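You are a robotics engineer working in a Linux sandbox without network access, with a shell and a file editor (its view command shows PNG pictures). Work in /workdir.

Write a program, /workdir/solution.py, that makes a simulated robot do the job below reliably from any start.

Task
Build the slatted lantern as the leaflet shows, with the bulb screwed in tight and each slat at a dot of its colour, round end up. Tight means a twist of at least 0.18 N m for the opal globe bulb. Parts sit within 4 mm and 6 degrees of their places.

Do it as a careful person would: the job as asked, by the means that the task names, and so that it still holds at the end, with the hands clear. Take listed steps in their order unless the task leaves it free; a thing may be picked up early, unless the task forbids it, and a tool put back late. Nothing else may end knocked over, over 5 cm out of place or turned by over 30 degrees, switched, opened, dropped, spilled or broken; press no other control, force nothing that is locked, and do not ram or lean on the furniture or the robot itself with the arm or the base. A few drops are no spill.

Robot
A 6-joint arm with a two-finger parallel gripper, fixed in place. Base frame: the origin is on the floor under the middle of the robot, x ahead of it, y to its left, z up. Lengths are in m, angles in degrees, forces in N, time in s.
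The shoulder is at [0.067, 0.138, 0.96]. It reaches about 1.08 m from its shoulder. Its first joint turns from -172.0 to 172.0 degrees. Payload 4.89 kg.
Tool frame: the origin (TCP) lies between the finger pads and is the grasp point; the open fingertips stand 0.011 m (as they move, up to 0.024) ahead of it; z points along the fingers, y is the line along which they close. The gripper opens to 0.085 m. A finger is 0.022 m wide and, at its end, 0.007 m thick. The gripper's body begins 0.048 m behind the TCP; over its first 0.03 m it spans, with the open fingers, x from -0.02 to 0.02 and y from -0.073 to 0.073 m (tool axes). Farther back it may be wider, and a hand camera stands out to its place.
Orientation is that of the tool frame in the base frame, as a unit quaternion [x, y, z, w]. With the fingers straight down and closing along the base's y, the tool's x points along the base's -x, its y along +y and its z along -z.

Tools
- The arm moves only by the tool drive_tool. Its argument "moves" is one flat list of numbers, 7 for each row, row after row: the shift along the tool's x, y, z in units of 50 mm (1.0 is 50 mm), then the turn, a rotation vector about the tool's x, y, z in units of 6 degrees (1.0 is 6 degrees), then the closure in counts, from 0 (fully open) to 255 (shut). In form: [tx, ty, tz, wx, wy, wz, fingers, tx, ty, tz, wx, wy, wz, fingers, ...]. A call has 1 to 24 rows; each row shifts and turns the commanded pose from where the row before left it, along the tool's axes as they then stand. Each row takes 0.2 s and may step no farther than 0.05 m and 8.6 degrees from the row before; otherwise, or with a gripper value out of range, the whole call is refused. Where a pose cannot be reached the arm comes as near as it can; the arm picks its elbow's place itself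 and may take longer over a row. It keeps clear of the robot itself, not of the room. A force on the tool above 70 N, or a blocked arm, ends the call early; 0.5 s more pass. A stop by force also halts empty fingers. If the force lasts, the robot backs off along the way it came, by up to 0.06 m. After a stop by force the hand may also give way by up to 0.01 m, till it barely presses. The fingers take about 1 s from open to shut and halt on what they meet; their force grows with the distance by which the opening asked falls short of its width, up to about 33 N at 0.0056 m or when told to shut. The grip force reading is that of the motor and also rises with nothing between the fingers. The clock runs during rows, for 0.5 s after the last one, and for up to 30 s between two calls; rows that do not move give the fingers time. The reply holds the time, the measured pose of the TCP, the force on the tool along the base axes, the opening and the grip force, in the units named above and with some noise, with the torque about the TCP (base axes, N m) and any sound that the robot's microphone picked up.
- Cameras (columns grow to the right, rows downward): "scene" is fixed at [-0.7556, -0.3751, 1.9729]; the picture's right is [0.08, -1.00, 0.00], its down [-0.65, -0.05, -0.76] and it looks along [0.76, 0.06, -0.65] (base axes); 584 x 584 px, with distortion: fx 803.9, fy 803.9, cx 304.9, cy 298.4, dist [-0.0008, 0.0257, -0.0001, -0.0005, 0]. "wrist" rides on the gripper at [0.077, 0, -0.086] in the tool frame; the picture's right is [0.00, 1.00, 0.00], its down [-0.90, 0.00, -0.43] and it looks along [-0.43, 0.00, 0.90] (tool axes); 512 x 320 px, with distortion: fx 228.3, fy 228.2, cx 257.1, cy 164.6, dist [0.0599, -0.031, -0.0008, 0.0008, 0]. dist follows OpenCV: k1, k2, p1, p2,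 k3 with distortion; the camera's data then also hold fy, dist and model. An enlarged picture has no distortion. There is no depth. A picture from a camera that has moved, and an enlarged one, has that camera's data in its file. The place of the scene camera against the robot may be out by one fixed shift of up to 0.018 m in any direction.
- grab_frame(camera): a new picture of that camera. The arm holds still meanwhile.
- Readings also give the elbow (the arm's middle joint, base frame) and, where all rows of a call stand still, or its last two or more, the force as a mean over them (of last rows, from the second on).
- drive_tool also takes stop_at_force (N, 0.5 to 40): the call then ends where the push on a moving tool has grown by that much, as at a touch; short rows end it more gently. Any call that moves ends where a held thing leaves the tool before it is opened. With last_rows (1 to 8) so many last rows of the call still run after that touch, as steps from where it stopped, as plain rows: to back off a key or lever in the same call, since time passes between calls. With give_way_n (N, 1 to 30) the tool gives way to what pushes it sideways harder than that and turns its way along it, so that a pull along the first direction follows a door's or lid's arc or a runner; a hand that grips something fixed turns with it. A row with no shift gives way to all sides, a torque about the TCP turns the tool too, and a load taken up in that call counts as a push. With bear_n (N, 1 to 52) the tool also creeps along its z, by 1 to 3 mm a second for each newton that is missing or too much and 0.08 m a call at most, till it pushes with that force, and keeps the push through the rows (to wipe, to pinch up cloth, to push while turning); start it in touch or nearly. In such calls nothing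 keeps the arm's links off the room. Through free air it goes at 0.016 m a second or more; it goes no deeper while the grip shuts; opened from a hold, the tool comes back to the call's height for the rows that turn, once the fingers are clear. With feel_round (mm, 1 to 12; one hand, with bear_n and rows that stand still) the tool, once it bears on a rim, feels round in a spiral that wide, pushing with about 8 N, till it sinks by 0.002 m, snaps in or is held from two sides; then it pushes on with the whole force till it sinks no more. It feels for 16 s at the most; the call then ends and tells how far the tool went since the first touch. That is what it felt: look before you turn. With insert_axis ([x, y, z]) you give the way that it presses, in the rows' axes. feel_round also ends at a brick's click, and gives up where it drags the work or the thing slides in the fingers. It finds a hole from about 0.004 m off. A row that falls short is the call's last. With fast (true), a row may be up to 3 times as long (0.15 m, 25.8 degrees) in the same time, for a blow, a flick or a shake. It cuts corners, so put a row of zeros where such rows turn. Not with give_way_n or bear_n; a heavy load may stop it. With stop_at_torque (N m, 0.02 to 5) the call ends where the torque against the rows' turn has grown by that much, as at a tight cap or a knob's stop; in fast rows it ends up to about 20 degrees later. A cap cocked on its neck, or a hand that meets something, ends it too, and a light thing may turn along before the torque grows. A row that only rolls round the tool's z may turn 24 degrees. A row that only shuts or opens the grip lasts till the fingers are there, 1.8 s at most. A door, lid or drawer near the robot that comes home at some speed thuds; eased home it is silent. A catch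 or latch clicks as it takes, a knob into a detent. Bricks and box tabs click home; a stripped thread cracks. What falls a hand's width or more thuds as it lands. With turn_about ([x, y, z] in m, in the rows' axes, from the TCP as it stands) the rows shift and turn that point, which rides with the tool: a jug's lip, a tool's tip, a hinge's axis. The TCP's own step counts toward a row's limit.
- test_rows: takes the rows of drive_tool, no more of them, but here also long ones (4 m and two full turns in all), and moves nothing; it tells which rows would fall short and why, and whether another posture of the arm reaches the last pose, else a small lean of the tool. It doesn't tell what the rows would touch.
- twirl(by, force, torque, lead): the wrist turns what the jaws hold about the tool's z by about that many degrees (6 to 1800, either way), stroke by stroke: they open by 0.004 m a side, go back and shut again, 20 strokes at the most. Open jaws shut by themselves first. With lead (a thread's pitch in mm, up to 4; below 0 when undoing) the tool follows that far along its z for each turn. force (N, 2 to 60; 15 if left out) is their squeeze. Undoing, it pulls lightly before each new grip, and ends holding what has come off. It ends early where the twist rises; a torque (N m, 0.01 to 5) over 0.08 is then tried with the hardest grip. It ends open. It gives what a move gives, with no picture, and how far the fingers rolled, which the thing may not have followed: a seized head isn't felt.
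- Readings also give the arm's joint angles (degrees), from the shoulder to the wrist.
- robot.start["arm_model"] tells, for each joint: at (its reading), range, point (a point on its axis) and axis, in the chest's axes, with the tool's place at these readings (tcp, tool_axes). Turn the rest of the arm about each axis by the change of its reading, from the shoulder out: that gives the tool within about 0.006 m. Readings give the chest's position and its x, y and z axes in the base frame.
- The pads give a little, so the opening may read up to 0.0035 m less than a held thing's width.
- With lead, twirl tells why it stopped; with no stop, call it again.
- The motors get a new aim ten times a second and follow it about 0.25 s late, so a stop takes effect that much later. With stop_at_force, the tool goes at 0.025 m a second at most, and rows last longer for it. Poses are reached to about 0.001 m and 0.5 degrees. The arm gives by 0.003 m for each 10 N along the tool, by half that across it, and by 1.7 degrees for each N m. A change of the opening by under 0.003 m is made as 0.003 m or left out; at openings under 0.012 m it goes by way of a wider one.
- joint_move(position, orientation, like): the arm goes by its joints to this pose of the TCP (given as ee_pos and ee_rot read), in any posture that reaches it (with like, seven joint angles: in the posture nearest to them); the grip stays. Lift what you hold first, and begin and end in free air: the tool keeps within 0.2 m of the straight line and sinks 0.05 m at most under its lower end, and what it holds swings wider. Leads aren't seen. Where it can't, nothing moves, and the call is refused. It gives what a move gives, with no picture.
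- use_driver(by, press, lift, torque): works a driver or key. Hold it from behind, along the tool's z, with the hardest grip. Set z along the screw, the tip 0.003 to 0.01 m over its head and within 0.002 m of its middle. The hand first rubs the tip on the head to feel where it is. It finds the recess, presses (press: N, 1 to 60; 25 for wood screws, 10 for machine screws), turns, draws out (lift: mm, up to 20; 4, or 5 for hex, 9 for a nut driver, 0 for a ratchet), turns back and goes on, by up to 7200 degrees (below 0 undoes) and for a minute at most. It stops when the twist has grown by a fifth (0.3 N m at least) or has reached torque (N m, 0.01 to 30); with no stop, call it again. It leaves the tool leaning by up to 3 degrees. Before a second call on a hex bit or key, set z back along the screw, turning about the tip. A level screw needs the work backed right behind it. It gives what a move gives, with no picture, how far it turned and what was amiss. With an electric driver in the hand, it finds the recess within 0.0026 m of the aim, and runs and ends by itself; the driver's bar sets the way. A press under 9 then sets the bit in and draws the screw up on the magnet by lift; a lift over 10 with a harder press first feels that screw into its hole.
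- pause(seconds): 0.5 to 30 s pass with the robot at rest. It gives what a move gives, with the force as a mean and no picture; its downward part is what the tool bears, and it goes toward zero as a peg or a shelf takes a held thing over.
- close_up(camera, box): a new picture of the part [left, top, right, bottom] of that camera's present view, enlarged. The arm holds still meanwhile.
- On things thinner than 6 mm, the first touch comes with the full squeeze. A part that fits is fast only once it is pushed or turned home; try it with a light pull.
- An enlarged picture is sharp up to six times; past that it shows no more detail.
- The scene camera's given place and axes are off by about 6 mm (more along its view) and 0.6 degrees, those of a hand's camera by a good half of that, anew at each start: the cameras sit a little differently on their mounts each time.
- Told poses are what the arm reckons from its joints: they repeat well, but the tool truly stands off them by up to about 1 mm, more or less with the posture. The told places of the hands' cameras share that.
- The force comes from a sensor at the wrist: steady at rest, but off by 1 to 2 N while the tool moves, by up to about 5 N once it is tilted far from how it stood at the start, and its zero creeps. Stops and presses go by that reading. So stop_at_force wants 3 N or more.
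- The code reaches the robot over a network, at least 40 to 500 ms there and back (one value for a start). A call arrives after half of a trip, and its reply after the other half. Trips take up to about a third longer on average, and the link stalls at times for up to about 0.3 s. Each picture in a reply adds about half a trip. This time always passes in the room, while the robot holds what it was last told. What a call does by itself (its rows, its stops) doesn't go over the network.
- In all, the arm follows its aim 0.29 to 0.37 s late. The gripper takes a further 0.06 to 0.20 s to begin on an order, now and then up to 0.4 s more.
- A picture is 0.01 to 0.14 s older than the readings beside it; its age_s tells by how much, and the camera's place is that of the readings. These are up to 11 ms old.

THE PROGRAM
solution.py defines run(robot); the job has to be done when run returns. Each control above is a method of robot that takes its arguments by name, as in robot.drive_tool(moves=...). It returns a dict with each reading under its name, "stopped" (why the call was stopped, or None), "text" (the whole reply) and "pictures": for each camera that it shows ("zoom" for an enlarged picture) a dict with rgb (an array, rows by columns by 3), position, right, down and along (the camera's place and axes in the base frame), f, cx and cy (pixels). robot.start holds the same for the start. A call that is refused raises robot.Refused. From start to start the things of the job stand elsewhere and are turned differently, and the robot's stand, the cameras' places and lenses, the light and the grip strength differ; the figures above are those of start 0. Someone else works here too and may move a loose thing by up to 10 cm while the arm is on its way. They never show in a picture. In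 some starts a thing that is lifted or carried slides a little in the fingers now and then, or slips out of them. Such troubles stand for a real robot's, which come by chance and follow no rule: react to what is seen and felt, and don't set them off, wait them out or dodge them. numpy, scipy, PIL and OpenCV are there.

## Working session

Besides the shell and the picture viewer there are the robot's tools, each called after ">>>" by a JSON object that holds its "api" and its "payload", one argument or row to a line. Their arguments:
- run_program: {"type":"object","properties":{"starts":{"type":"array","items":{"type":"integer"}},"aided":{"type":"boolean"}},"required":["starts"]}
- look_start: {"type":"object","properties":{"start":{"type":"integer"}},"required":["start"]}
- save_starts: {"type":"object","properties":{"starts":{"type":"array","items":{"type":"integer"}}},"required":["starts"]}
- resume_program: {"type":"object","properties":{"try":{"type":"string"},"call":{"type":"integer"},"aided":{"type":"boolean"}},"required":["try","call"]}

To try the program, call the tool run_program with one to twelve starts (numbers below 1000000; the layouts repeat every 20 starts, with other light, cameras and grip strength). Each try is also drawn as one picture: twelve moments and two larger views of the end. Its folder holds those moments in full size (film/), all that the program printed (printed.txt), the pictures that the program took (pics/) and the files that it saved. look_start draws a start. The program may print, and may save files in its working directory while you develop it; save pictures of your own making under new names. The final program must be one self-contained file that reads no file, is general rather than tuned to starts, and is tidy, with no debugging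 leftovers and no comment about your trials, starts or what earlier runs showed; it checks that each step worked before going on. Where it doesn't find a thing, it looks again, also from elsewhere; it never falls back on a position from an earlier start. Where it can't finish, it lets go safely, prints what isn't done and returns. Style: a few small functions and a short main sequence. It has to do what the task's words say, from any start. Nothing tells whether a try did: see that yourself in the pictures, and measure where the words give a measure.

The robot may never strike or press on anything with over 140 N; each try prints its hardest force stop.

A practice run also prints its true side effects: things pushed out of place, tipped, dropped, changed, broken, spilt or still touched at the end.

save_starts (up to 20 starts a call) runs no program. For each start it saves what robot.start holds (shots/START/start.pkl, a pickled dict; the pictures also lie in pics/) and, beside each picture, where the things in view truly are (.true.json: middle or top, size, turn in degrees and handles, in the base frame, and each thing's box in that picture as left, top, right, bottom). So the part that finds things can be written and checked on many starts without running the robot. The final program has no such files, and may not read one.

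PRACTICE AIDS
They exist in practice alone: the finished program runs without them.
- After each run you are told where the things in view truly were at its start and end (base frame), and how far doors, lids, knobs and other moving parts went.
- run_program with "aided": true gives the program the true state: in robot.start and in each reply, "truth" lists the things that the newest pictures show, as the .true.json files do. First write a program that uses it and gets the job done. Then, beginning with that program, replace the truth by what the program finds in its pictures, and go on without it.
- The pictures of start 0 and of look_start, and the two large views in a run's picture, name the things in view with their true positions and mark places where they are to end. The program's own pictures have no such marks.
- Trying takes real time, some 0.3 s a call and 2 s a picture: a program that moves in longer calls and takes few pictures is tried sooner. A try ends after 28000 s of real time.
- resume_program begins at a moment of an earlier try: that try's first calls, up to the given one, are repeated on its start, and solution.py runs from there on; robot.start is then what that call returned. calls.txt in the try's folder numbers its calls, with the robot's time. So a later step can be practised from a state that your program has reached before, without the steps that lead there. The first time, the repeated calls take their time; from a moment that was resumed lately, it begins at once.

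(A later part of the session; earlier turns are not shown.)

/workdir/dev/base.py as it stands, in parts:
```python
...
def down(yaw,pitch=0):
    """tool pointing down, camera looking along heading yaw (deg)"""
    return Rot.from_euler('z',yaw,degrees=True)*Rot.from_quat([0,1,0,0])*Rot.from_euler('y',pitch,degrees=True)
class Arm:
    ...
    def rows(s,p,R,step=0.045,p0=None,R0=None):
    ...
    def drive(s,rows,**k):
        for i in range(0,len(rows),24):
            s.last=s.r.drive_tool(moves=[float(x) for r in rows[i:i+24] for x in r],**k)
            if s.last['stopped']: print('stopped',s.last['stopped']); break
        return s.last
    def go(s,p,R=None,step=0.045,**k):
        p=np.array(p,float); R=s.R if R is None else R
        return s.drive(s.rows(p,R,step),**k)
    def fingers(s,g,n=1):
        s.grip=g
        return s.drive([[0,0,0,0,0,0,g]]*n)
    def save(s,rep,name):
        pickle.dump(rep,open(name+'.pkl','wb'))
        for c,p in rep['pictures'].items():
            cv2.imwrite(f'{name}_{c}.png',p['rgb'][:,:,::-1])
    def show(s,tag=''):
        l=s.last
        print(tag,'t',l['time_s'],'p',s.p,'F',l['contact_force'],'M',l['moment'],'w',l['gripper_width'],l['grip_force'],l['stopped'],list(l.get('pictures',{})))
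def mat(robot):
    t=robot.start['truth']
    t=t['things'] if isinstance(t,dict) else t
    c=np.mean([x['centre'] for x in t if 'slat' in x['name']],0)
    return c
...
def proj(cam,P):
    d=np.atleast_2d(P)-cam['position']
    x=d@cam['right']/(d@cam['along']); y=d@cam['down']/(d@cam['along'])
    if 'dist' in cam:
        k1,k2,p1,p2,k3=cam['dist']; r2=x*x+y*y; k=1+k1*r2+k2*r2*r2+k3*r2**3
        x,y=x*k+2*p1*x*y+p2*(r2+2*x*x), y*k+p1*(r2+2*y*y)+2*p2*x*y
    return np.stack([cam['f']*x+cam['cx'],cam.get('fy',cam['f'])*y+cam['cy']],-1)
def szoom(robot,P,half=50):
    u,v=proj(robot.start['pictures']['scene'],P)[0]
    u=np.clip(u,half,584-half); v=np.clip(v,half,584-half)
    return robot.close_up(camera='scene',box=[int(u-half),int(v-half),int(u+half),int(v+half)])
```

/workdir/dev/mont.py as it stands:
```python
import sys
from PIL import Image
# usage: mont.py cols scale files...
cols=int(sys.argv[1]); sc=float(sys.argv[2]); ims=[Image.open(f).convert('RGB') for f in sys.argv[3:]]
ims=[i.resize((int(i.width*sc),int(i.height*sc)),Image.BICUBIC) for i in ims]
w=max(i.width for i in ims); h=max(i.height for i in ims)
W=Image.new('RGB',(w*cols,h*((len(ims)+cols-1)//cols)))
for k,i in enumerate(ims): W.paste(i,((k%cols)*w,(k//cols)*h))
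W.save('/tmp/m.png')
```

View /workdir/runs/004_start1/film.png

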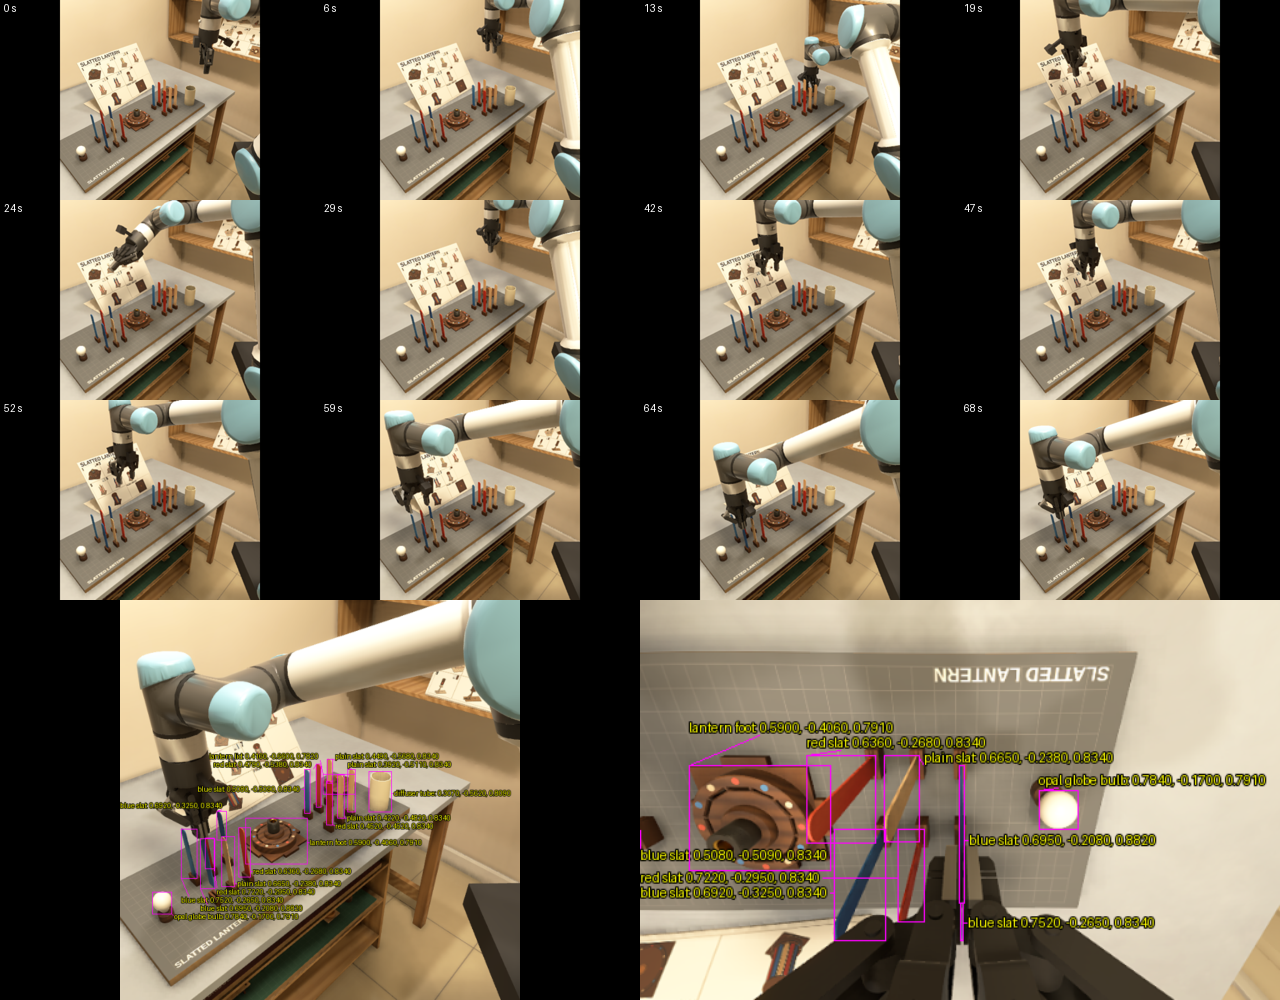

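```bash
cd /workdir; python3 - <<'E'
s=open('dev/base.py').read()
s=s.replace("""    def go(s,p,R=None,step=0.045,**k):
        p=np.array(p,float); R=s.R if R is None else R
        return s.drive(s.rows(p,R,step),**k)""","""    def go(s,p,R=None,step=0.045,**k):
        p=np.array(p,float); R=s.Rc if R is None else R
        s.Rc=R
        return s.drive(s.rows(p,R,step)+[[0]*6+[s.grip]]*(0 if k else 2),**k)
    def fine(s,p,R=None):
        s.go(p,R); s.go(p,R)""").replace("s.n=0","s.n=0; s.Rc=s.R")
open('dev/base.py','w').write(s)
E
cat dev/base.py > solution.py; cat >> solution.py <<'E'
def run(robot):
    a=Arm(robot)
    c=np.array([0.572,-0.388,0.0])
    P=lambda u,v,z: c+U*u+V*v+[0,0,z]
    def tr(n):
        r=robot.grab_frame(camera='wrist')
        print([(x['centre'],x['yaw'],x['tilt']) for x in r['truth'] if n in x['name']])
    a.go(P(0.08,-0.304,1.05),down(-135)); a.show()
    a.fingers(130)
    a.go(P(0.08,-0.304,0.9))
    a.go(P(0.08,-0.304,0.807),stop_at_force=5); a.show()
    a.fingers(255); a.show('lid grip')
    for z in (0.812,0.82,0.85,0.95,1.05):
        a.go(P(0.08,-0.304,z),step=0.02); a.show(); tr('lid')
    a.save(robot.grab_frame(camera='wrist'),'lid1')
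    a.go(P(0.0,0.1,1.08),down(-135)); a.show()
    a.save(szoom(robot,a.p,55),'lid2')
    a.go(P(0.0,0.1,1.1),down(-135,60)); a.show()
    a.save(szoom(robot,a.p,55),'lid4')
    a.go(P(0.0,0.1,1.1),down(-135,100)); a.show()
    a.save(szoom(robot,a.p,55),'lid3')
    a.go(P(0.0,0.1,1.1),down(-135,125)); a.show()
    a.save(szoom(robot,a.p,55),'lid5')
    a.go(P(0.0,0.1,1.08),down(-135)); a.show()
    a.go(P(0.08,-0.304,1.05));a.go(P(0.08,-0.304,0.82)); a.go(P(0.08,-0.304,0.80),stop_at_force=4); a.show()
    a.fingers(130); a.go(P(0.08,-0.304,1.05))
    # bulb
    a.go(P(-0.005,0.304,1.05),down(-45)); a.fingers(80)
    a.fine(P(-0.005,0.304,0.85)); a.go(P(-0.005,0.304,0.811),stop_at_force=5); a.show()
    for g in (140,150,160,170):
        a.fingers(g); a.show(g)
    a.save(robot.grab_frame(camera='wrist'),'bulb1')
    a.go(P(-0.005,0.304,0.87),step=0.02); a.show(); tr('bulb')
    a.save(szoom(robot,P(-0.005,0.304,0.84),50),'bulb2')
    a.save(robot.grab_frame(camera='wrist'),'bulb3')
    a.go(P(-0.005,0.304,1.0)); a.go(P(0.025,0,1.0)); a.fine(P(0.025,0,0.885));tr('bulb')
    a.save(szoom(robot,P(0.025,0,0.84),50),'bulb4')
    a.save(robot.grab_frame(camera='wrist'),'bulb5')
    a.go(P(0.025,0,0.85),step=0.002,stop_at_force=4); a.show(); tr('bulb')
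    a.save(szoom(robot,P(0.025,0,0.84),50),'bulb6')
E
```

```text
(no output)
```

>>> {"api": "run_program", "payload": {
  "starts": [1],
  "aided": true
}}

```text
start 1: the program ran to its end; ended at 79 s after 54 calls; force stops 0; side effects: sl bulb is still touched; picture: runs/005_start1/film.png
truly, at the start (base frame, m): diffuser tube middle [0.307, -0.562, 0.809], turned -135.0 degrees; red slat middle [0.722, -0.295, 0.834], turned -45.0 degrees; plain slat middle [0.422, -0.481, 0.834], turned -45.0 degrees; blue slat middle [0.692, -0.324, 0.834], turned -45.0 degrees; red slat middle [0.452, -0.452, 0.834], turned -45.0 degrees; plain slat middle [0.393, -0.511, 0.834], turned -45.0 degrees; blue slat middle [0.752, -0.265, 0.834], turned -45.0 degrees; red slat middle [0.636, -0.268, 0.834], turned -45.0 degrees; plain slat middle [0.449, -0.568, 0.834], turned -45.0 degrees; blue slat middle [0.509, -0.508, 0.834], turned -45.0 degrees; red slat middle [0.479, -0.538, 0.834], turned -45.0 degrees; plain slat middle [0.666, -0.238, 0.834], turned -45.0 degrees; blue slat middle [0.695, -0.208, 0.834], turned -45.0 degrees; lantern lid middle [0.414, -0.659, 0.782], turned -135.0 degrees; opal globe bulb middle [0.784, -0.17, 0.791], turned -135.0 degrees; lantern foot middle [0.59, -0.406, 0.791], turned -135.0 degrees
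truly, at the end (base frame, m): diffuser tube middle [0.307, -0.562, 0.809], turned -135.0 degrees; red slat middle [0.722, -0.295, 0.834], turned -45.0 degrees; plain slat middle [0.422, -0.482, 0.834], turned -45.0 degrees; blue slat middle [0.692, -0.325, 0.834], turned -45.0 degrees; red slat middle [0.452, -0.452, 0.834], turned -45.0 degrees; plain slat middle [0.392, -0.511, 0.834], turned -45.0 degrees; blue slat middle [0.752, -0.265, 0.834], turned -45.0 degrees; red slat middle [0.636, -0.268, 0.834], turned -45.0 degrees; plain slat middle [0.449, -0.568, 0.834], turned -45.0 degrees; blue slat middle [0.508, -0.509, 0.834], turned -45.0 degrees; red slat middle [0.479, -0.538, 0.834], turned -45.0 degrees; plain slat middle [0.665, -0.238, 0.834], turned -45.0 degrees; blue slat middle [0.695, -0.209, 0.834], turned -45.0 degrees; lantern lid middle [0.414, -0.658, 0.782], turned -135.0 degrees; opal globe bulb middle [0.59, -0.406, 0.839], turned -135.0 degrees; lantern foot middle [0.59, -0.406, 0.791], turned -135.0 degrees
0.7] M [-0.01, 0.07, -0.01] w 0.0238 29.7 None []
[([0.415, -0.659, 0.795], -135.0, 0)]
 t 18.5 p [ 0.4129 -0.66    0.8504] F [-0.1, 0.0, -0.8] M [0.01, -0.01, -0.02] w 0.0238 29.7 None []
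[([0.414, -0.659, 0.825], -135.0, 0)]
 t 20.8 p [ 0.4133 -0.6586  0.9502] F [-0.1, 0.1, -0.8] M [-0.01, 0.0, -0.01] w 0.0238 30.3 None []
[([0.414, -0.658, 0.925], -135.0, 1)]
 t 23.0 p [ 0.4144 -0.6594  1.05  ] F [0.0, -0.1, -0.7] M [0.02, 0.0, -0.01] w 0.0238 29.6 None []
[([0.415, -0.659, 1.024], -135.0, 0)]
 t 26.3 p [ 0.6431 -0.3187  1.0801] F [0.3, -0.3, -0.6] M [0.03, 0.04, 0.01] w 0.0238 30.0 None []
 t 29.2 p [ 0.6425 -0.3169  1.1005] F [1.6, -0.8, 2.5] M [-0.3, 0.43, 0.2] w 0.0238 30.2 None []
 t 31.5 p [ 0.6432 -0.3179  1.0996] F [0.5, -1.8, 3.7] M [-0.6, 0.4, 0.21] w 0.0238 29.7 None []
 t 33.6 p [ 0.642  -0.3172  1.1003] F [-1.2, -2.8, 3.1] M [-0.67, 0.32, 0.12] w 0.0238 29.8 None []
 t 38.0 p [ 0.6429 -0.3174  1.0798] F [-0.1, 0.1, -0.9] M [-0.01, 0.01, 0.0] w 0.0238 29.9 None []
stopped stopped in row 1: the force on the tool changed by as much as was asked; the commanded pose now lies on the row's line, as far along as the tool got
 t 45.0 p [ 0.4137 -0.659   0.8074] F [0.3, -0.7, 1.3] M [0.03, 0.01, -0.01] w 0.0238 29.8 stopped in row 1: the force on the tool changed by as much as was asked; the commanded pose now lies on the row's line, as far along as the tool got []
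 t 59.6 p [ 0.7836 -0.1694  0.811 ] F [0.3, -0.2, 0.3] M [0.03, 0.05, 0.0] w 0.0584 0.2 None []
140 t 61.0 p [ 0.7836 -0.1693  0.811 ] F [0.4, -0.3, 0.6] M [0.04, 0.06, 0.0] w 0.0383 0.1 None []
150 t 62.6 p [ 0.7836 -0.1693  0.811 ] F [0.3, -0.3, 0.3] M [0.05, 0.06, 0.01] w 0.0356 0.1 None []
160 t 64.2 p [ 0.7836 -0.1693  0.811 ] F [0.5, -0.2, 0.6] M [0.04, 0.07, 0.0] w 0.0337 4.1 None []
170 t 65.4 p [ 0.7836 -0.1693  0.8111] F [0.7, -0.5, 0.4] M [0.08, 0.11, 0.0] w 0.0337 18.2 None []
 t 67.2 p [ 0.7838 -0.1694  0.8696] F [0.7, 0.0, -0.4] M [0.01, 0.1, -0.01] w 0.0337 18.8 None []
[([0.784, -0.169, 0.85], -135.0, 0)]
[([0.59, -0.406, 0.865], -135.0, 0)]
stopped stopped in row 16: the force on the tool changed by as much as was asked; the commanded pose now lies on the row's line, as far along as the tool got
 t 79.0 p [ 0.5893 -0.4061  0.8589] F [-0.1, 0.3, 0.8] M [-0.04, -0.05, 0.01] w 0.0337 18.8 stopped in row 16: the force on the tool changed by as much as was asked; the commanded pose now lies on the row's line, as far along as the tool got []
[([0.59, -0.406, 0.839], -135.0, 0)]
```

```bash
cd /workdir/runs/005_start1; head -5 printed.txt; python3 /workdir/dev/mont.py 4 0.85 lid[2435]_zoom.png bulb[246]_zoom.png bulb5_wrist.png
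```

```text
 t 4.5 p [ 0.4141 -0.6591  1.0499] F [-0.1, 0.5, 0.4] M [-0.07, -0.01, 0.0] w 0.0851 0.0 None []
 t 12.5 p [ 0.4131 -0.6594  0.8074] F [0.0, 0.0, 0.3] M [0.01, -0.01, 0.02] w 0.0416 0.0 None []
lid grip t 14.0 p [ 0.4131 -0.6594  0.8074] F [0.5, -0.3, 0.8] M [0.01, 0.04, 0.01] w 0.0238 29.3 None []
 t 15.3 p [ 0.4137 -0.6596  0.8112] F [-0.2, -0.3, -0.8] M [0.05, -0.03, 0.0] w 0.0238 30.1 None []
[([0.414, -0.659, 0.786], -135.0, 0)]
```

View /tmp/m.png

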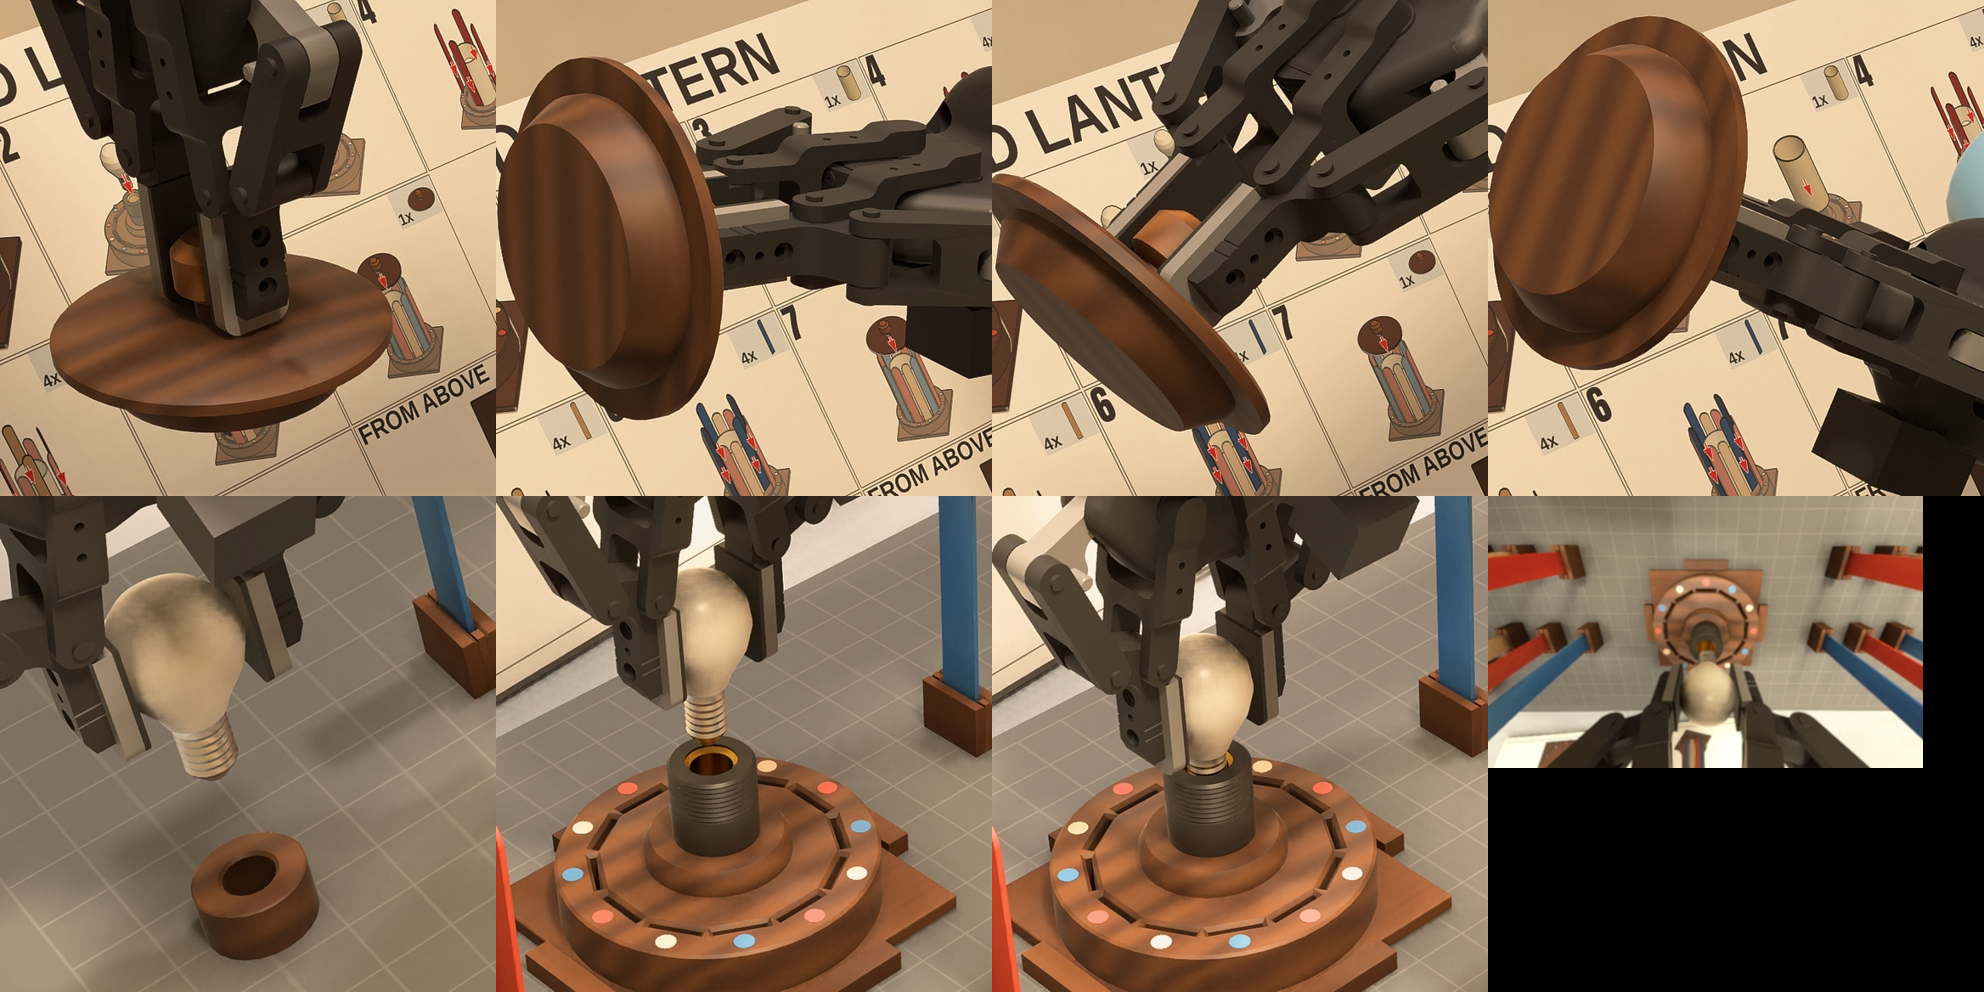

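```bash
cd /workdir; cat dev/base.py > solution.py; cat >> solution.py <<'E'
def run(robot):
    a=Arm(robot); a.grip=170; a.Rc=down(-45)
    c=np.array([0.572,-0.388,0.0])
    P=lambda u,v,z: c+U*u+V*v+[0,0,z]
    def tr(n):
        r=robot.grab_frame(camera='wrist')
        print([(x['centre'],x['yaw'],x['tilt']) for x in r['truth'] if n in x['name']])
    for i in range(4):
        a.last=robot.twirl(by=360,force=15,torque=0.25,lead=2.8); print(a.last['text']); print(list(a.last)); tr('bulb')
E
```

```text
(no output)
```

>>> {"api": "resume_program", "payload": {
  "try": "runs/005_start1",
  "call": 54,
  "aided": true
}}

```text
start 1: the program ran to its end; ended at 164 s after 8 calls; force stops 0; side effects: none; picture: runs/006_start1/film.png
truly, at the start (base frame, m): diffuser tube middle [0.307, -0.562, 0.809], turned -135.0 degrees; red slat middle [0.722, -0.295, 0.834], turned -45.0 degrees; plain slat middle [0.422, -0.481, 0.834], turned -45.0 degrees; blue slat middle [0.692, -0.324, 0.834], turned -45.0 degrees; red slat middle [0.452, -0.452, 0.834], turned -45.0 degrees; plain slat middle [0.393, -0.511, 0.834], turned -45.0 degrees; blue slat middle [0.752, -0.265, 0.834], turned -45.0 degrees; red slat middle [0.636, -0.268, 0.834], turned -45.0 degrees; plain slat middle [0.449, -0.568, 0.834], turned -45.0 degrees; blue slat middle [0.509, -0.508, 0.834], turned -45.0 degrees; red slat middle [0.479, -0.538, 0.834], turned -45.0 degrees; plain slat middle [0.666, -0.238, 0.834], turned -45.0 degrees; blue slat middle [0.695, -0.208, 0.834], turned -45.0 degrees; lantern lid middle [0.414, -0.659, 0.782], turned -135.0 degrees; opal globe bulb middle [0.784, -0.17, 0.791], turned -135.0 degrees; lantern foot middle [0.59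, -0.406, 0.791], turned -135.0 degrees
truly, at the end (base frame, m): diffuser tube middle [0.307, -0.562, 0.809], turned -135.0 degrees; red slat middle [0.722, -0.295, 0.834], turned -45.0 degrees; plain slat middle [0.422, -0.482, 0.834], turned -45.0 degrees; blue slat middle [0.692, -0.325, 0.834], turned -45.0 degrees; red slat middle [0.452, -0.452, 0.834], turned -45.0 degrees; plain slat middle [0.392, -0.511, 0.834], turned -45.0 degrees; blue slat middle [0.752, -0.265, 0.834], turned -45.0 degrees; red slat middle [0.636, -0.268, 0.834], turned -45.0 degrees; plain slat middle [0.449, -0.568, 0.834], turned -45.0 degrees; blue slat middle [0.508, -0.509, 0.834], turned -45.0 degrees; red slat middle [0.479, -0.538, 0.834], turned -45.0 degrees; plain slat middle [0.665, -0.238, 0.834], turned -45.0 degrees; blue slat middle [0.695, -0.209, 0.834], turned -45.0 degrees; lantern lid middle [0.414, -0.658, 0.782], turned -135.0 degrees; opal globe bulb middle [0.59, -0.405, 0.835], turned 46.0 degrees; lantern foot middle [0.59, -0.406, 0.791], turned -134.0 degrees
orce', 'mean force', 'moment', 'gripper_width', 'grip_force', 'joint angles', 'elbow', 'chest position', 'chest axes', 'fingers rolled', 'strokes', 'truth', 'pictures']
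[([0.589, -0.407, 0.836], -135.0, 0)]
time_s: 136.9
ee_pos: [0.5899, -0.4062, 0.8569]
ee_rot: [0.382, 0.924, -0.003, -0.009]
contact_force: [0.4, -0.1, -0.1]
mean force: [0.5, 0.13, -0.07]
moment: [0.02, 0.07, -0.01]
gripper_width: 0.0488
grip_force: 0.1
joint angles: [-48.8, 33.0, 0.0, 90.6, 122.8, 90.8, -3.9]
elbow: [0.218, -0.1691, 1.317]
chest position: [0.0, -0.0001, 0.9599]
chest axes: [[1.0, 0.0, 0.0], [0.0, 1.0, 0.0], [0.0, 0.0, 1.0]]
fingers rolled: 161.0
strokes: 4
stopped: the twist at the wrist rose to the torque asked for
['stopped', 'text', 'time_s', 'ee_pos', 'ee_rot', 'contact_force', 'mean force', 'moment', 'gripper_width', 'grip_force', 'joint angles', 'elbow', 'chest position', 'chest axes', 'fingers rolled', 'strokes', 'truth', 'pictures']
[([0.59, -0.406, 0.835], 47.0, 0)]
time_s: 150.7
ee_pos: [0.5897, -0.4067, 0.8573]
ee_rot: [0.451, 0.893, -0.004, -0.009]
contact_force: [0.1, -0.1, 0.0]
mean force: [0.1, -0.2, 0.1]
moment: [0.02, 0.02, -0.01]
gripper_width: 0.0492
grip_force: 0.0
joint angles: [-48.8, 33.0, 0.0, 90.4, 122.6, 90.8, 4.8]
elbow: [0.218, -0.1691, 1.317]
chest position: [0.0, -0.0001, 0.9599]
chest axes: [[1.0, 0.0, 0.0], [0.0, 1.0, 0.0], [0.0, 0.0, 1.0]]
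fingers rolled: 1.0
strokes: 2
stopped: the twist at the wrist rose to the torque asked for
['stopped', 'text', 'time_s', 'ee_pos', 'ee_rot', 'contact_force', 'mean force', 'moment', 'gripper_width', 'grip_force', 'joint angles', 'elbow', 'chest position', 'chest axes', 'fingers rolled', 'strokes', 'truth', 'pictures']
[([0.59, -0.406, 0.835], 47.0, 0)]
time_s: 164.2
ee_pos: [0.5897, -0.4066, 0.8576]
ee_rot: [0.525, 0.851, -0.004, -0.008]
contact_force: [-0.1, 0.0, 0.1]
mean force: [0.11, -0.16, -0.03]
moment: [0.01, -0.02, 0.0]
gripper_width: 0.0495
grip_force: 0.1
joint angles: [-48.8, 32.9, 0.0, 90.6, 122.7, 90.8, 14.5]
elbow: [0.217, -0.169, 1.3171]
chest position: [0.0, -0.0001, 0.9599]
chest axes: [[1.0, 0.0, 0.0], [0.0, 1.0, 0.0], [0.0, 0.0, 1.0]]
fingers rolled: 1.0
strokes: 2
stopped: the twist at the wrist rose to the torque asked for
['stopped', 'text', 'time_s', 'ee_pos', 'ee_rot', 'contact_force', 'mean force', 'moment', 'gripper_width', 'grip_force', 'joint angles', 'elbow', 'chest position', 'chest axes', 'fingers rolled', 'strokes', 'truth', 'pictures']
[([0.59, -0.405, 0.835], 46.0, 0)]
```

```bash
cd /workdir; cat >> dev/base.py <<'E'
def wzoom(robot,a,P,k=3.0):
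    w=robot.start['pictures']['wrist']
    R=a.R; cam=dict(w)
    cam['position']=a.p+R.apply([0.077,0,-0.086]); cam['right']=R.apply([0,1,0]); cam['down']=R.apply([-0.9013,0,-0.4332]); cam['along']=R.apply([-0.4332,0,0.9013])
    u,v=proj(cam,P)[0]; hw,hh=256/k,160/k
    u=np.clip(u,hw,512-hw); v=np.clip(v,hh,320-hh)
    return robot.close_up(camera='wrist',box=[float(u-hw),float(v-hh),float(u+hw),float(v+hh)])
E
cat dev/base.py > solution.py; cat >> solution.py <<'E'
def run(robot):
    a=Arm(robot)
    c=mat(robot)*[1,1,0]
    P=lambda u,v,z: c+U*u+V*v+[0,0,z]
    F=P(0.025,0,0.785)
    a.go(P(0.025,0,1.08),down(-45)); a.save(robot.grab_frame(camera='wrist'),'top')
    i=0
    for yaw,pitch,z in [(-45,0,0.95),(-135,0,0.95),(-200,0,0.95),(-90,0,0.95),(45,0,0.95),(110,0,0.95),(0,0,0.95),(-45,20,0.97),(-45,-15,0.97),(-45,0,1.03),(-45,0,0.95)]:
        R=down(yaw,pitch); p=F-R.apply([0,0,z-0.785])
        a.go(p,R); a.show()
        a.save(wzoom(robot,a,F,2.6),f'cal{i}'); i+=1
    for v in (-0.3,-0.17,0.17,0.3):
        a.go(P(0.0,v,1.0),down(-45)); a.save(robot.grab_frame(camera='wrist'),f'side{i}'); i+=1
E
```

```text
(no output)
```

>>> {"api": "run_program", "payload": {
  "starts": [4],
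  "aided": true
}}

```text
start 4: the program ran to its end; ended at 49 s after 32 calls; force stops 0; side effects: none; picture: runs/007_start4/film.png
truly, at the start (base frame, m): diffuser tube middle [0.201, -0.526, 0.809], turned -135.0 degrees; red slat middle [0.616, -0.259, 0.834], turned -45.0 degrees; plain slat middle [0.316, -0.446, 0.834], turned -45.0 degrees; blue slat middle [0.586, -0.289, 0.834], turned -45.0 degrees; red slat middle [0.346, -0.416, 0.834], turned -45.0 degrees; plain slat middle [0.287, -0.476, 0.834], turned -45.0 degrees; blue slat middle [0.646, -0.23, 0.834], turned -45.0 degrees; red slat middle [0.53, -0.232, 0.834], turned -45.0 degrees; plain slat middle [0.343, -0.532, 0.834], turned -45.0 degrees; blue slat middle [0.403, -0.473, 0.834], turned -45.0 degrees; red slat middle [0.373, -0.502, 0.834], turned -45.0 degrees; plain slat middle [0.56, -0.203, 0.834], turned -45.0 degrees; blue slat middle [0.589, -0.173, 0.834], turned -45.0 degrees; lantern lid middle [0.308, -0.624, 0.782], turned -135.0 degrees; opal globe bulb middle [0.678, -0.134, 0.791], turned -135.0 degrees; lantern foot middle [0.484, -0.371, 0.791], turned -135.0 degrees
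truly, at the end (base frame, m): diffuser tube middle [0.201, -0.526, 0.809], turned -135.0 degrees; red slat middle [0.616, -0.259, 0.834], turned -45.0 degrees; plain slat middle [0.316, -0.446, 0.834], turned -45.0 degrees; blue slat middle [0.586, -0.289, 0.834], turned -45.0 degrees; red slat middle [0.346, -0.416, 0.834], turned -45.0 degrees; plain slat middle [0.287, -0.476, 0.834], turned -45.0 degrees; blue slat middle [0.646, -0.23, 0.834], turned -45.0 degrees; red slat middle [0.53, -0.232, 0.834], turned -45.0 degrees; plain slat middle [0.343, -0.532, 0.834], turned -45.0 degrees; blue slat middle [0.403, -0.473, 0.834], turned -45.0 degrees; red slat middle [0.373, -0.502, 0.834], turned -45.0 degrees; plain slat middle [0.56, -0.203, 0.834], turned -45.0 degrees; blue slat middle [0.589, -0.173, 0.834], turned -45.0 degrees; lantern lid middle [0.308, -0.624, 0.782], turned -135.0 degrees; opal globe bulb middle [0.678, -0.134, 0.791], turned -135.0 degrees; lantern foot middle [0.484, -0.371, 0.791], turned -135.0 degrees
 t 5.2 p [ 0.4838 -0.3694  0.9501] F [-0.6, -0.7, -0.1] M [0.12, -0.07, 0.0] w 0.0851 0.1 None []
 t 8.9 p [ 0.4838 -0.3706  0.9499] F [-0.5, -0.8, 0.0] M [0.12, -0.05, 0.01] w 0.0851 0.1 None []
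 t 12.0 p [ 0.4839 -0.3705  0.9502] F [-0.1, -0.7, -0.4] M [0.11, 0.01, -0.01] w 0.0851 0.2 None []
 t 16.4 p [ 0.4839 -0.3705  0.9503] F [-0.4, -0.6, -0.5] M [0.09, -0.04, -0.01] w 0.0851 0.1 None []
 t 21.4 p [ 0.4838 -0.3704  0.9503] F [-0.6, -0.1, 0.4] M [0.02, -0.08, -0.02] w 0.0851 0.1 None []
 t 24.5 p [ 0.4839 -0.3706  0.9504] F [-0.6, -0.5, -0.2] M [0.08, -0.07, 0.0] w 0.0851 0.1 None []
 t 28.8 p [ 0.4837 -0.3706  0.9503] F [-0.8, -0.5, -0.4] M [0.07, -0.09, -0.02] w 0.0851 0.1 None []
 t 31.6 p [ 0.5295 -0.4151  0.9586] F [-0.6, 0.1, -0.2] M [0.01, -0.06, -0.04] w 0.0851 0.0 None []
 t 34.1 p [ 0.4498 -0.3354  0.964 ] F [0.5, -1.3, -0.1] M [0.19, 0.09, 0.0] w 0.0851 0.2 None []
 t 36.1 p [ 0.4837 -0.3706  1.0298] F [-0.6, 0.0, -0.5] M [0.0, -0.07, -0.02] w 0.0851 0.0 None []
 t 38.0 p [ 0.4847 -0.3703  0.9499] F [-0.6, -0.2, -0.5] M [0.05, -0.08, -0.01] w 0.0851 0.0 None []
```

```bash
cd /workdir/runs/007*; python3 /workdir/dev/mont.py 4 0.9 cal?_zoom.png cal10_zoom.png top_wrist.png side*.png
```

```text
(no output)
```

View /tmp/m.png

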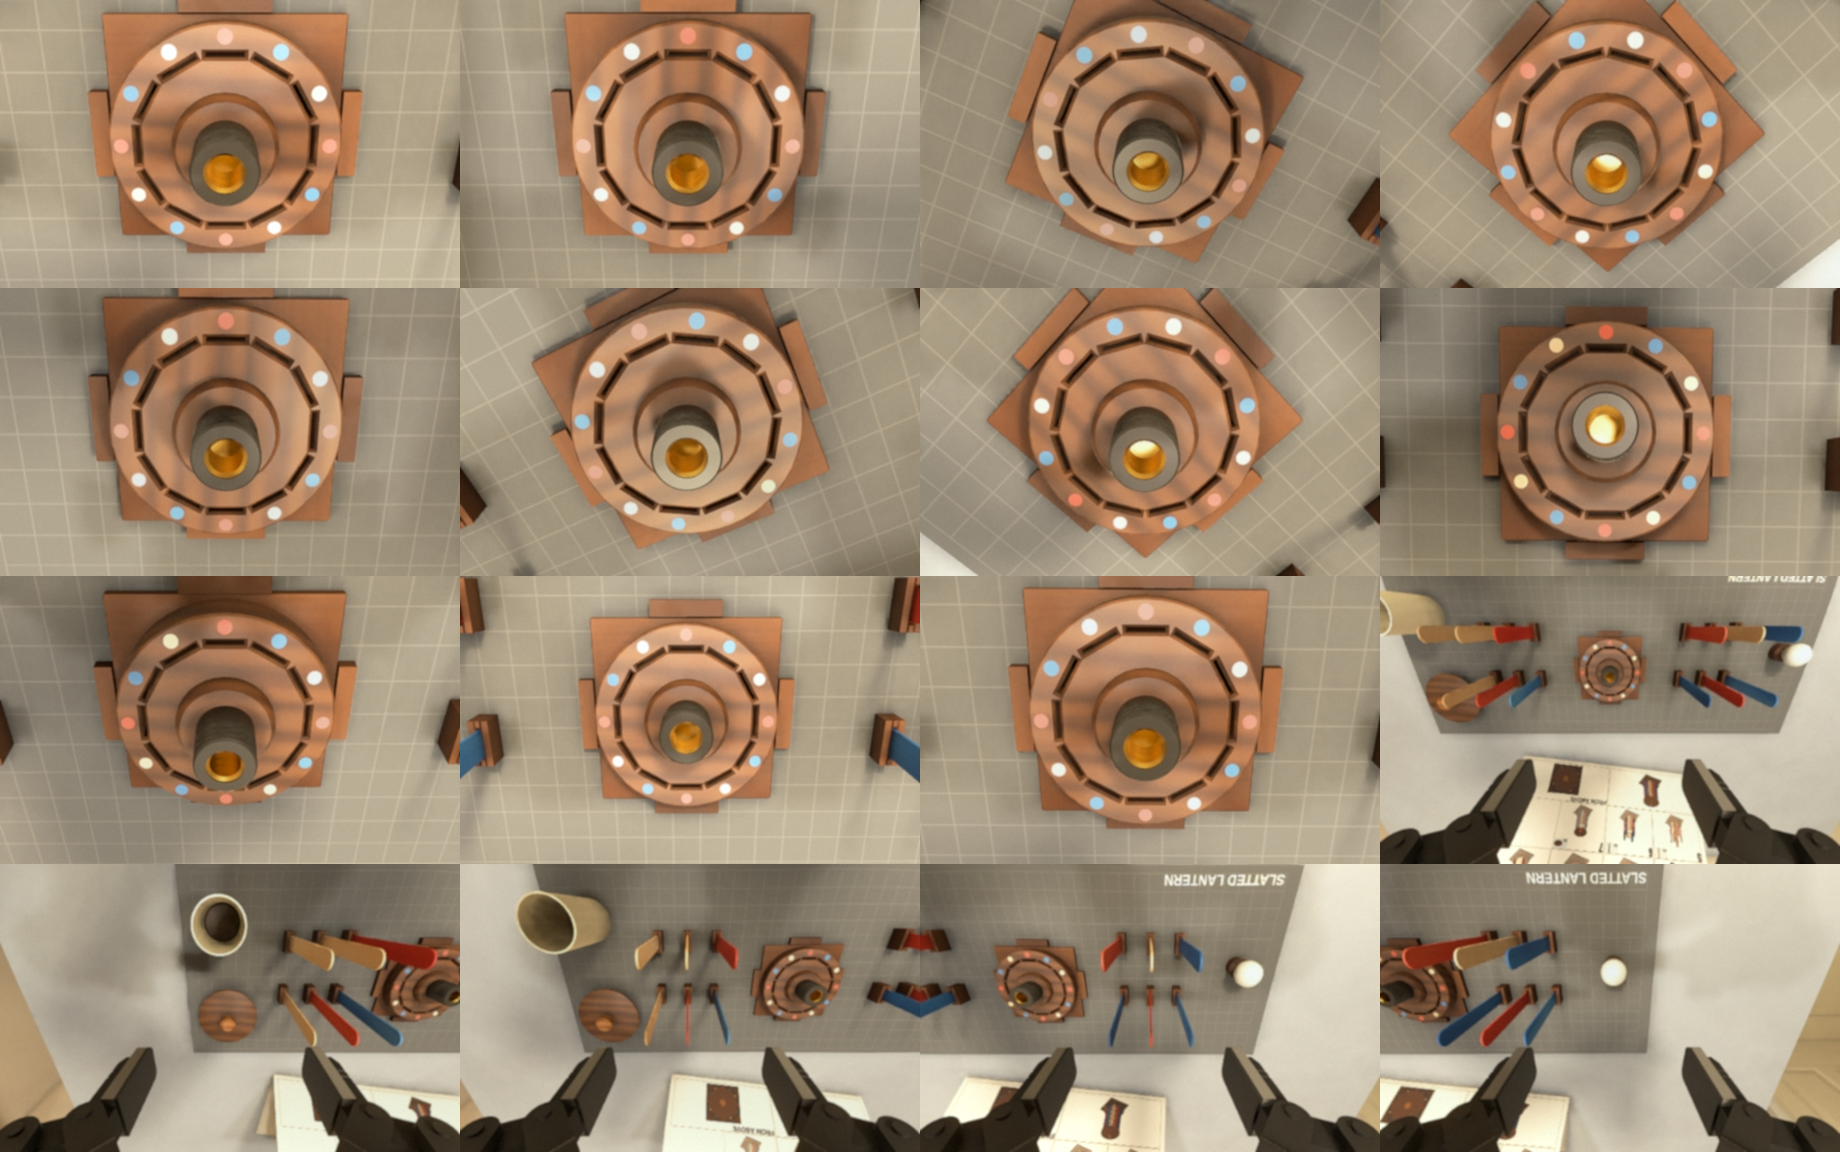

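```bash
cd /workdir; cat > dev/cal0.py <<'E'
import sys,pickle,numpy as np,cv2,glob
from scipy.optimize import least_squares
from scipy.spatial.transform import Rotation as Rot
from scipy import ndimage as ndi
np.set_printoptions(precision=3,suppress=True,linewidth=200)
def proj(cam,P,x=np.zeros(6)):
    A=np.array([cam['right'],cam['down'],cam['along']]); u,_,vt=np.linalg.svd(A); A=u@vt
    d=(P-cam['position'])@A.T-x[:3]
    d=d@Rot.from_rotvec(x[3:6]).as_matrix()
    return np.stack([cam['f']*d[...,0]/d[...,2]+cam['cx'],cam['f']*d[...,1]/d[...,2]+cam['cy']],-1)
def samp(cam,P,x):
    uv=proj(cam,P,x).astype(np.float32)
    return cv2.remap(cam['rgb'].astype(np.float32),uv[...,0],uv[...,1],cv2.INTER_CUBIC)
def grid(c,h,res):
    g=np.arange(-h,h+res/2,res); X,Y=np.meshgrid(g,g)
    return np.stack([X,Y,0*X],-1)+c
def dots(c,yaw,r):
    a=yaw+np.arange(12)*np.pi/6
    return c+r*np.stack([np.cos(a),np.sin(a),0*a],-1)
def circ(cam,c,r,x,w):
    a=np.arange(36)*np.pi/18; e=np.stack([np.cos(a),np.sin(a),0*a],-1)
    for it in range(3):
        rr=r+np.linspace(-w,w,41)
        I=samp(cam,c+e[:,None]*rr[None,:,None],x)
        g=np.linalg.norm(ndi.gaussian_filter1d(I,2,axis=1,order=1,mode='nearest'),axis=2)
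        k=g[:,1:-1].argmax(1)+1; i=np.arange(36)
        d=(g[i,k-1]-g[i,k+1])/(2*(g[i,k-1]-2*g[i,k]+g[i,k+1])-1e-9)
        m=rr[k]+np.clip(d,-1,1)*(rr[1]-rr[0])
        s=least_squares(lambda p:(e[:,:2]@p[:2]+p[2]-m)*1e3,[0,0,r],loss='soft_l1',f_scale=0.1)
        c=c+[s.x[0],s.x[1],0]
    return c,s.x[2],np.median(abs(s.fun))
if __name__=='__main__':
    d=sys.argv[1]
    cams=[pickle.load(open(f'{d}/cal{i}.pkl','rb'))['pictures']['zoom'] for i in range(11)]
    c=np.array([0.484,-0.371,0.787]); x=np.zeros(6); yaw=-np.pi/4; r=0.049
    obs=[]
    for cam in cams:
        G=grid(c,0.07,0.00025); I=samp(cam,G,x)[...,2]
        S=ndi.gaussian_filter(I,5)-ndi.gaussian_filter(I,14)
        D=dots(np.zeros(3),yaw,r)[:,:2]/0.00025
        sc=sum(np.roll(S,(-int(round(b)),-int(round(a))),(0,1)) for a,b in D)[240:320,240:320]
        j,i=np.unravel_index(sc.argmax(),sc.shape); c0=G[240+j,240+i]
        res=[circ(cam,p,0.003,x,0.002) for p in dots(c0,yaw,r)]
        print((c0-c)*1e3,np.array([q[1] for q in res])*1e3,np.array([q[2] for q in res]).max())
        obs.append((proj(cam,np.array([q[0] for q in res]),x),np.array([q[2] for q in res])<0.12))
    def f(p):
        return np.concatenate([((proj(cam,dots(p[6:9],p[9],p[10]),p[:6])-o)*w[:,None]).ravel() for cam,(o,w) in zip(cams,obs)])
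    s=least_squares(f,np.r_[x,c,yaw,r],loss='soft_l1',f_scale=0.5,x_scale=0.001)
    print(s.x[:3]*1e3,np.degrees(s.x[3:6]),s.x[6:9]*1e3,np.degrees(s.x[9]),s.x[10]*1e3)
    R=s.fun.reshape(11,12,2); print(R.mean(1).T,R.std(1).T)
    p=s.x; out=[]
    for k in (0,7):
        Ry=Rot.from_euler('z',p[9]).as_matrix()
        G=grid(np.zeros(3),0.07,0.00015)@Ry.T+p[6:9]
        out.append(samp(cams[k],G,p[:6]).clip(0,255).astype(np.uint8))
    cv2.imwrite('/tmp/m.png',np.hstack(out)[:,:,::-1])
    np.save(d+'/x.npy',p)
E
python3 dev/cal0.py runs/007_start4
```

```text
[-1.75 -1.    0.  ] [3.556 3.649 3.634 3.511 3.632 3.596 3.516 3.612 3.611 3.529 3.658 3.675] 0.050313882595551945
[-1.5   1.75  0.  ] [3.529 3.649 3.613 3.539 3.596 3.591 3.527 3.623 3.648 3.539 3.668 3.623] 0.06594361368225947
[0.25 1.75 0.  ] [3.533 3.599 3.595 3.497 3.592 3.576 3.5   3.584 3.614 3.519 3.646 3.609] 0.08380726172462372
[-2.25  0.5   0.  ] [3.535 3.669 3.627 3.512 3.633 3.597 3.549 3.627 3.641 3.534 3.682 3.669] 0.04308676119513895
[ 0.75 -1.25  0.  ] [3.536 3.646 3.642 3.505 3.657 3.587 3.511 3.591 3.581 3.535 3.623 3.606] 0.05555769204007078
[1.5 0.5 0. ] [3.5   3.613 3.592 3.508 3.625 3.579 3.589 3.6   3.596 3.469 3.612 3.585] 0.10835710386688223
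[-0.5  -1.75  0.  ] [3.567 3.693 3.657 3.524 3.648 3.607 3.521 3.591 3.615 3.533 3.665 3.676] 0.042433130083072056
[-1.5 -1.   0. ] [3.52  3.618 3.607 3.566 3.62  3.602 3.607 3.639 3.631 3.6   3.656 3.614] 0.1164783659446673
[-1.5  -0.75  0.  ] [3.554 3.689 3.662 3.53  3.675 3.622 3.515 3.625 3.596 3.547 3.706 3.685] 0.08792502522995786
[-2.   -1.25  0.  ] [3.574 3.712 3.631 3.534 3.657 3.594 3.565 3.626 3.619 3.533 3.693 3.674] 0.08021896631688388
[-2.   -1.25  0.  ] [3.55  3.664 3.655 3.54  3.64  3.583 3.501 3.599 3.608 3.536 3.664 3.648] 0.049353576312287414
[1.077 0.621 1.841] [0.155 0.156 0.02 ] [ 483.636 -370.833  786.789] -45.08029786443078 49.99255100576629
[[ 0.003 -0.036 -0.155  0.005 -0.04   0.189 -0.053 -0.143 -0.369  0.081  0.89 ]
 [ 0.06   0.081 -0.413  0.309  0.237  0.149 -0.291 -0.102 -0.177  0.115 -0.037]] [[0.061 0.063 0.09  0.047 0.043 0.114 0.045 0.101 0.106 0.041 0.034]
 [0.075 0.048 0.156 0.074 0.078 0.171 0.079 0.096 0.096 0.102 0.091]]
```

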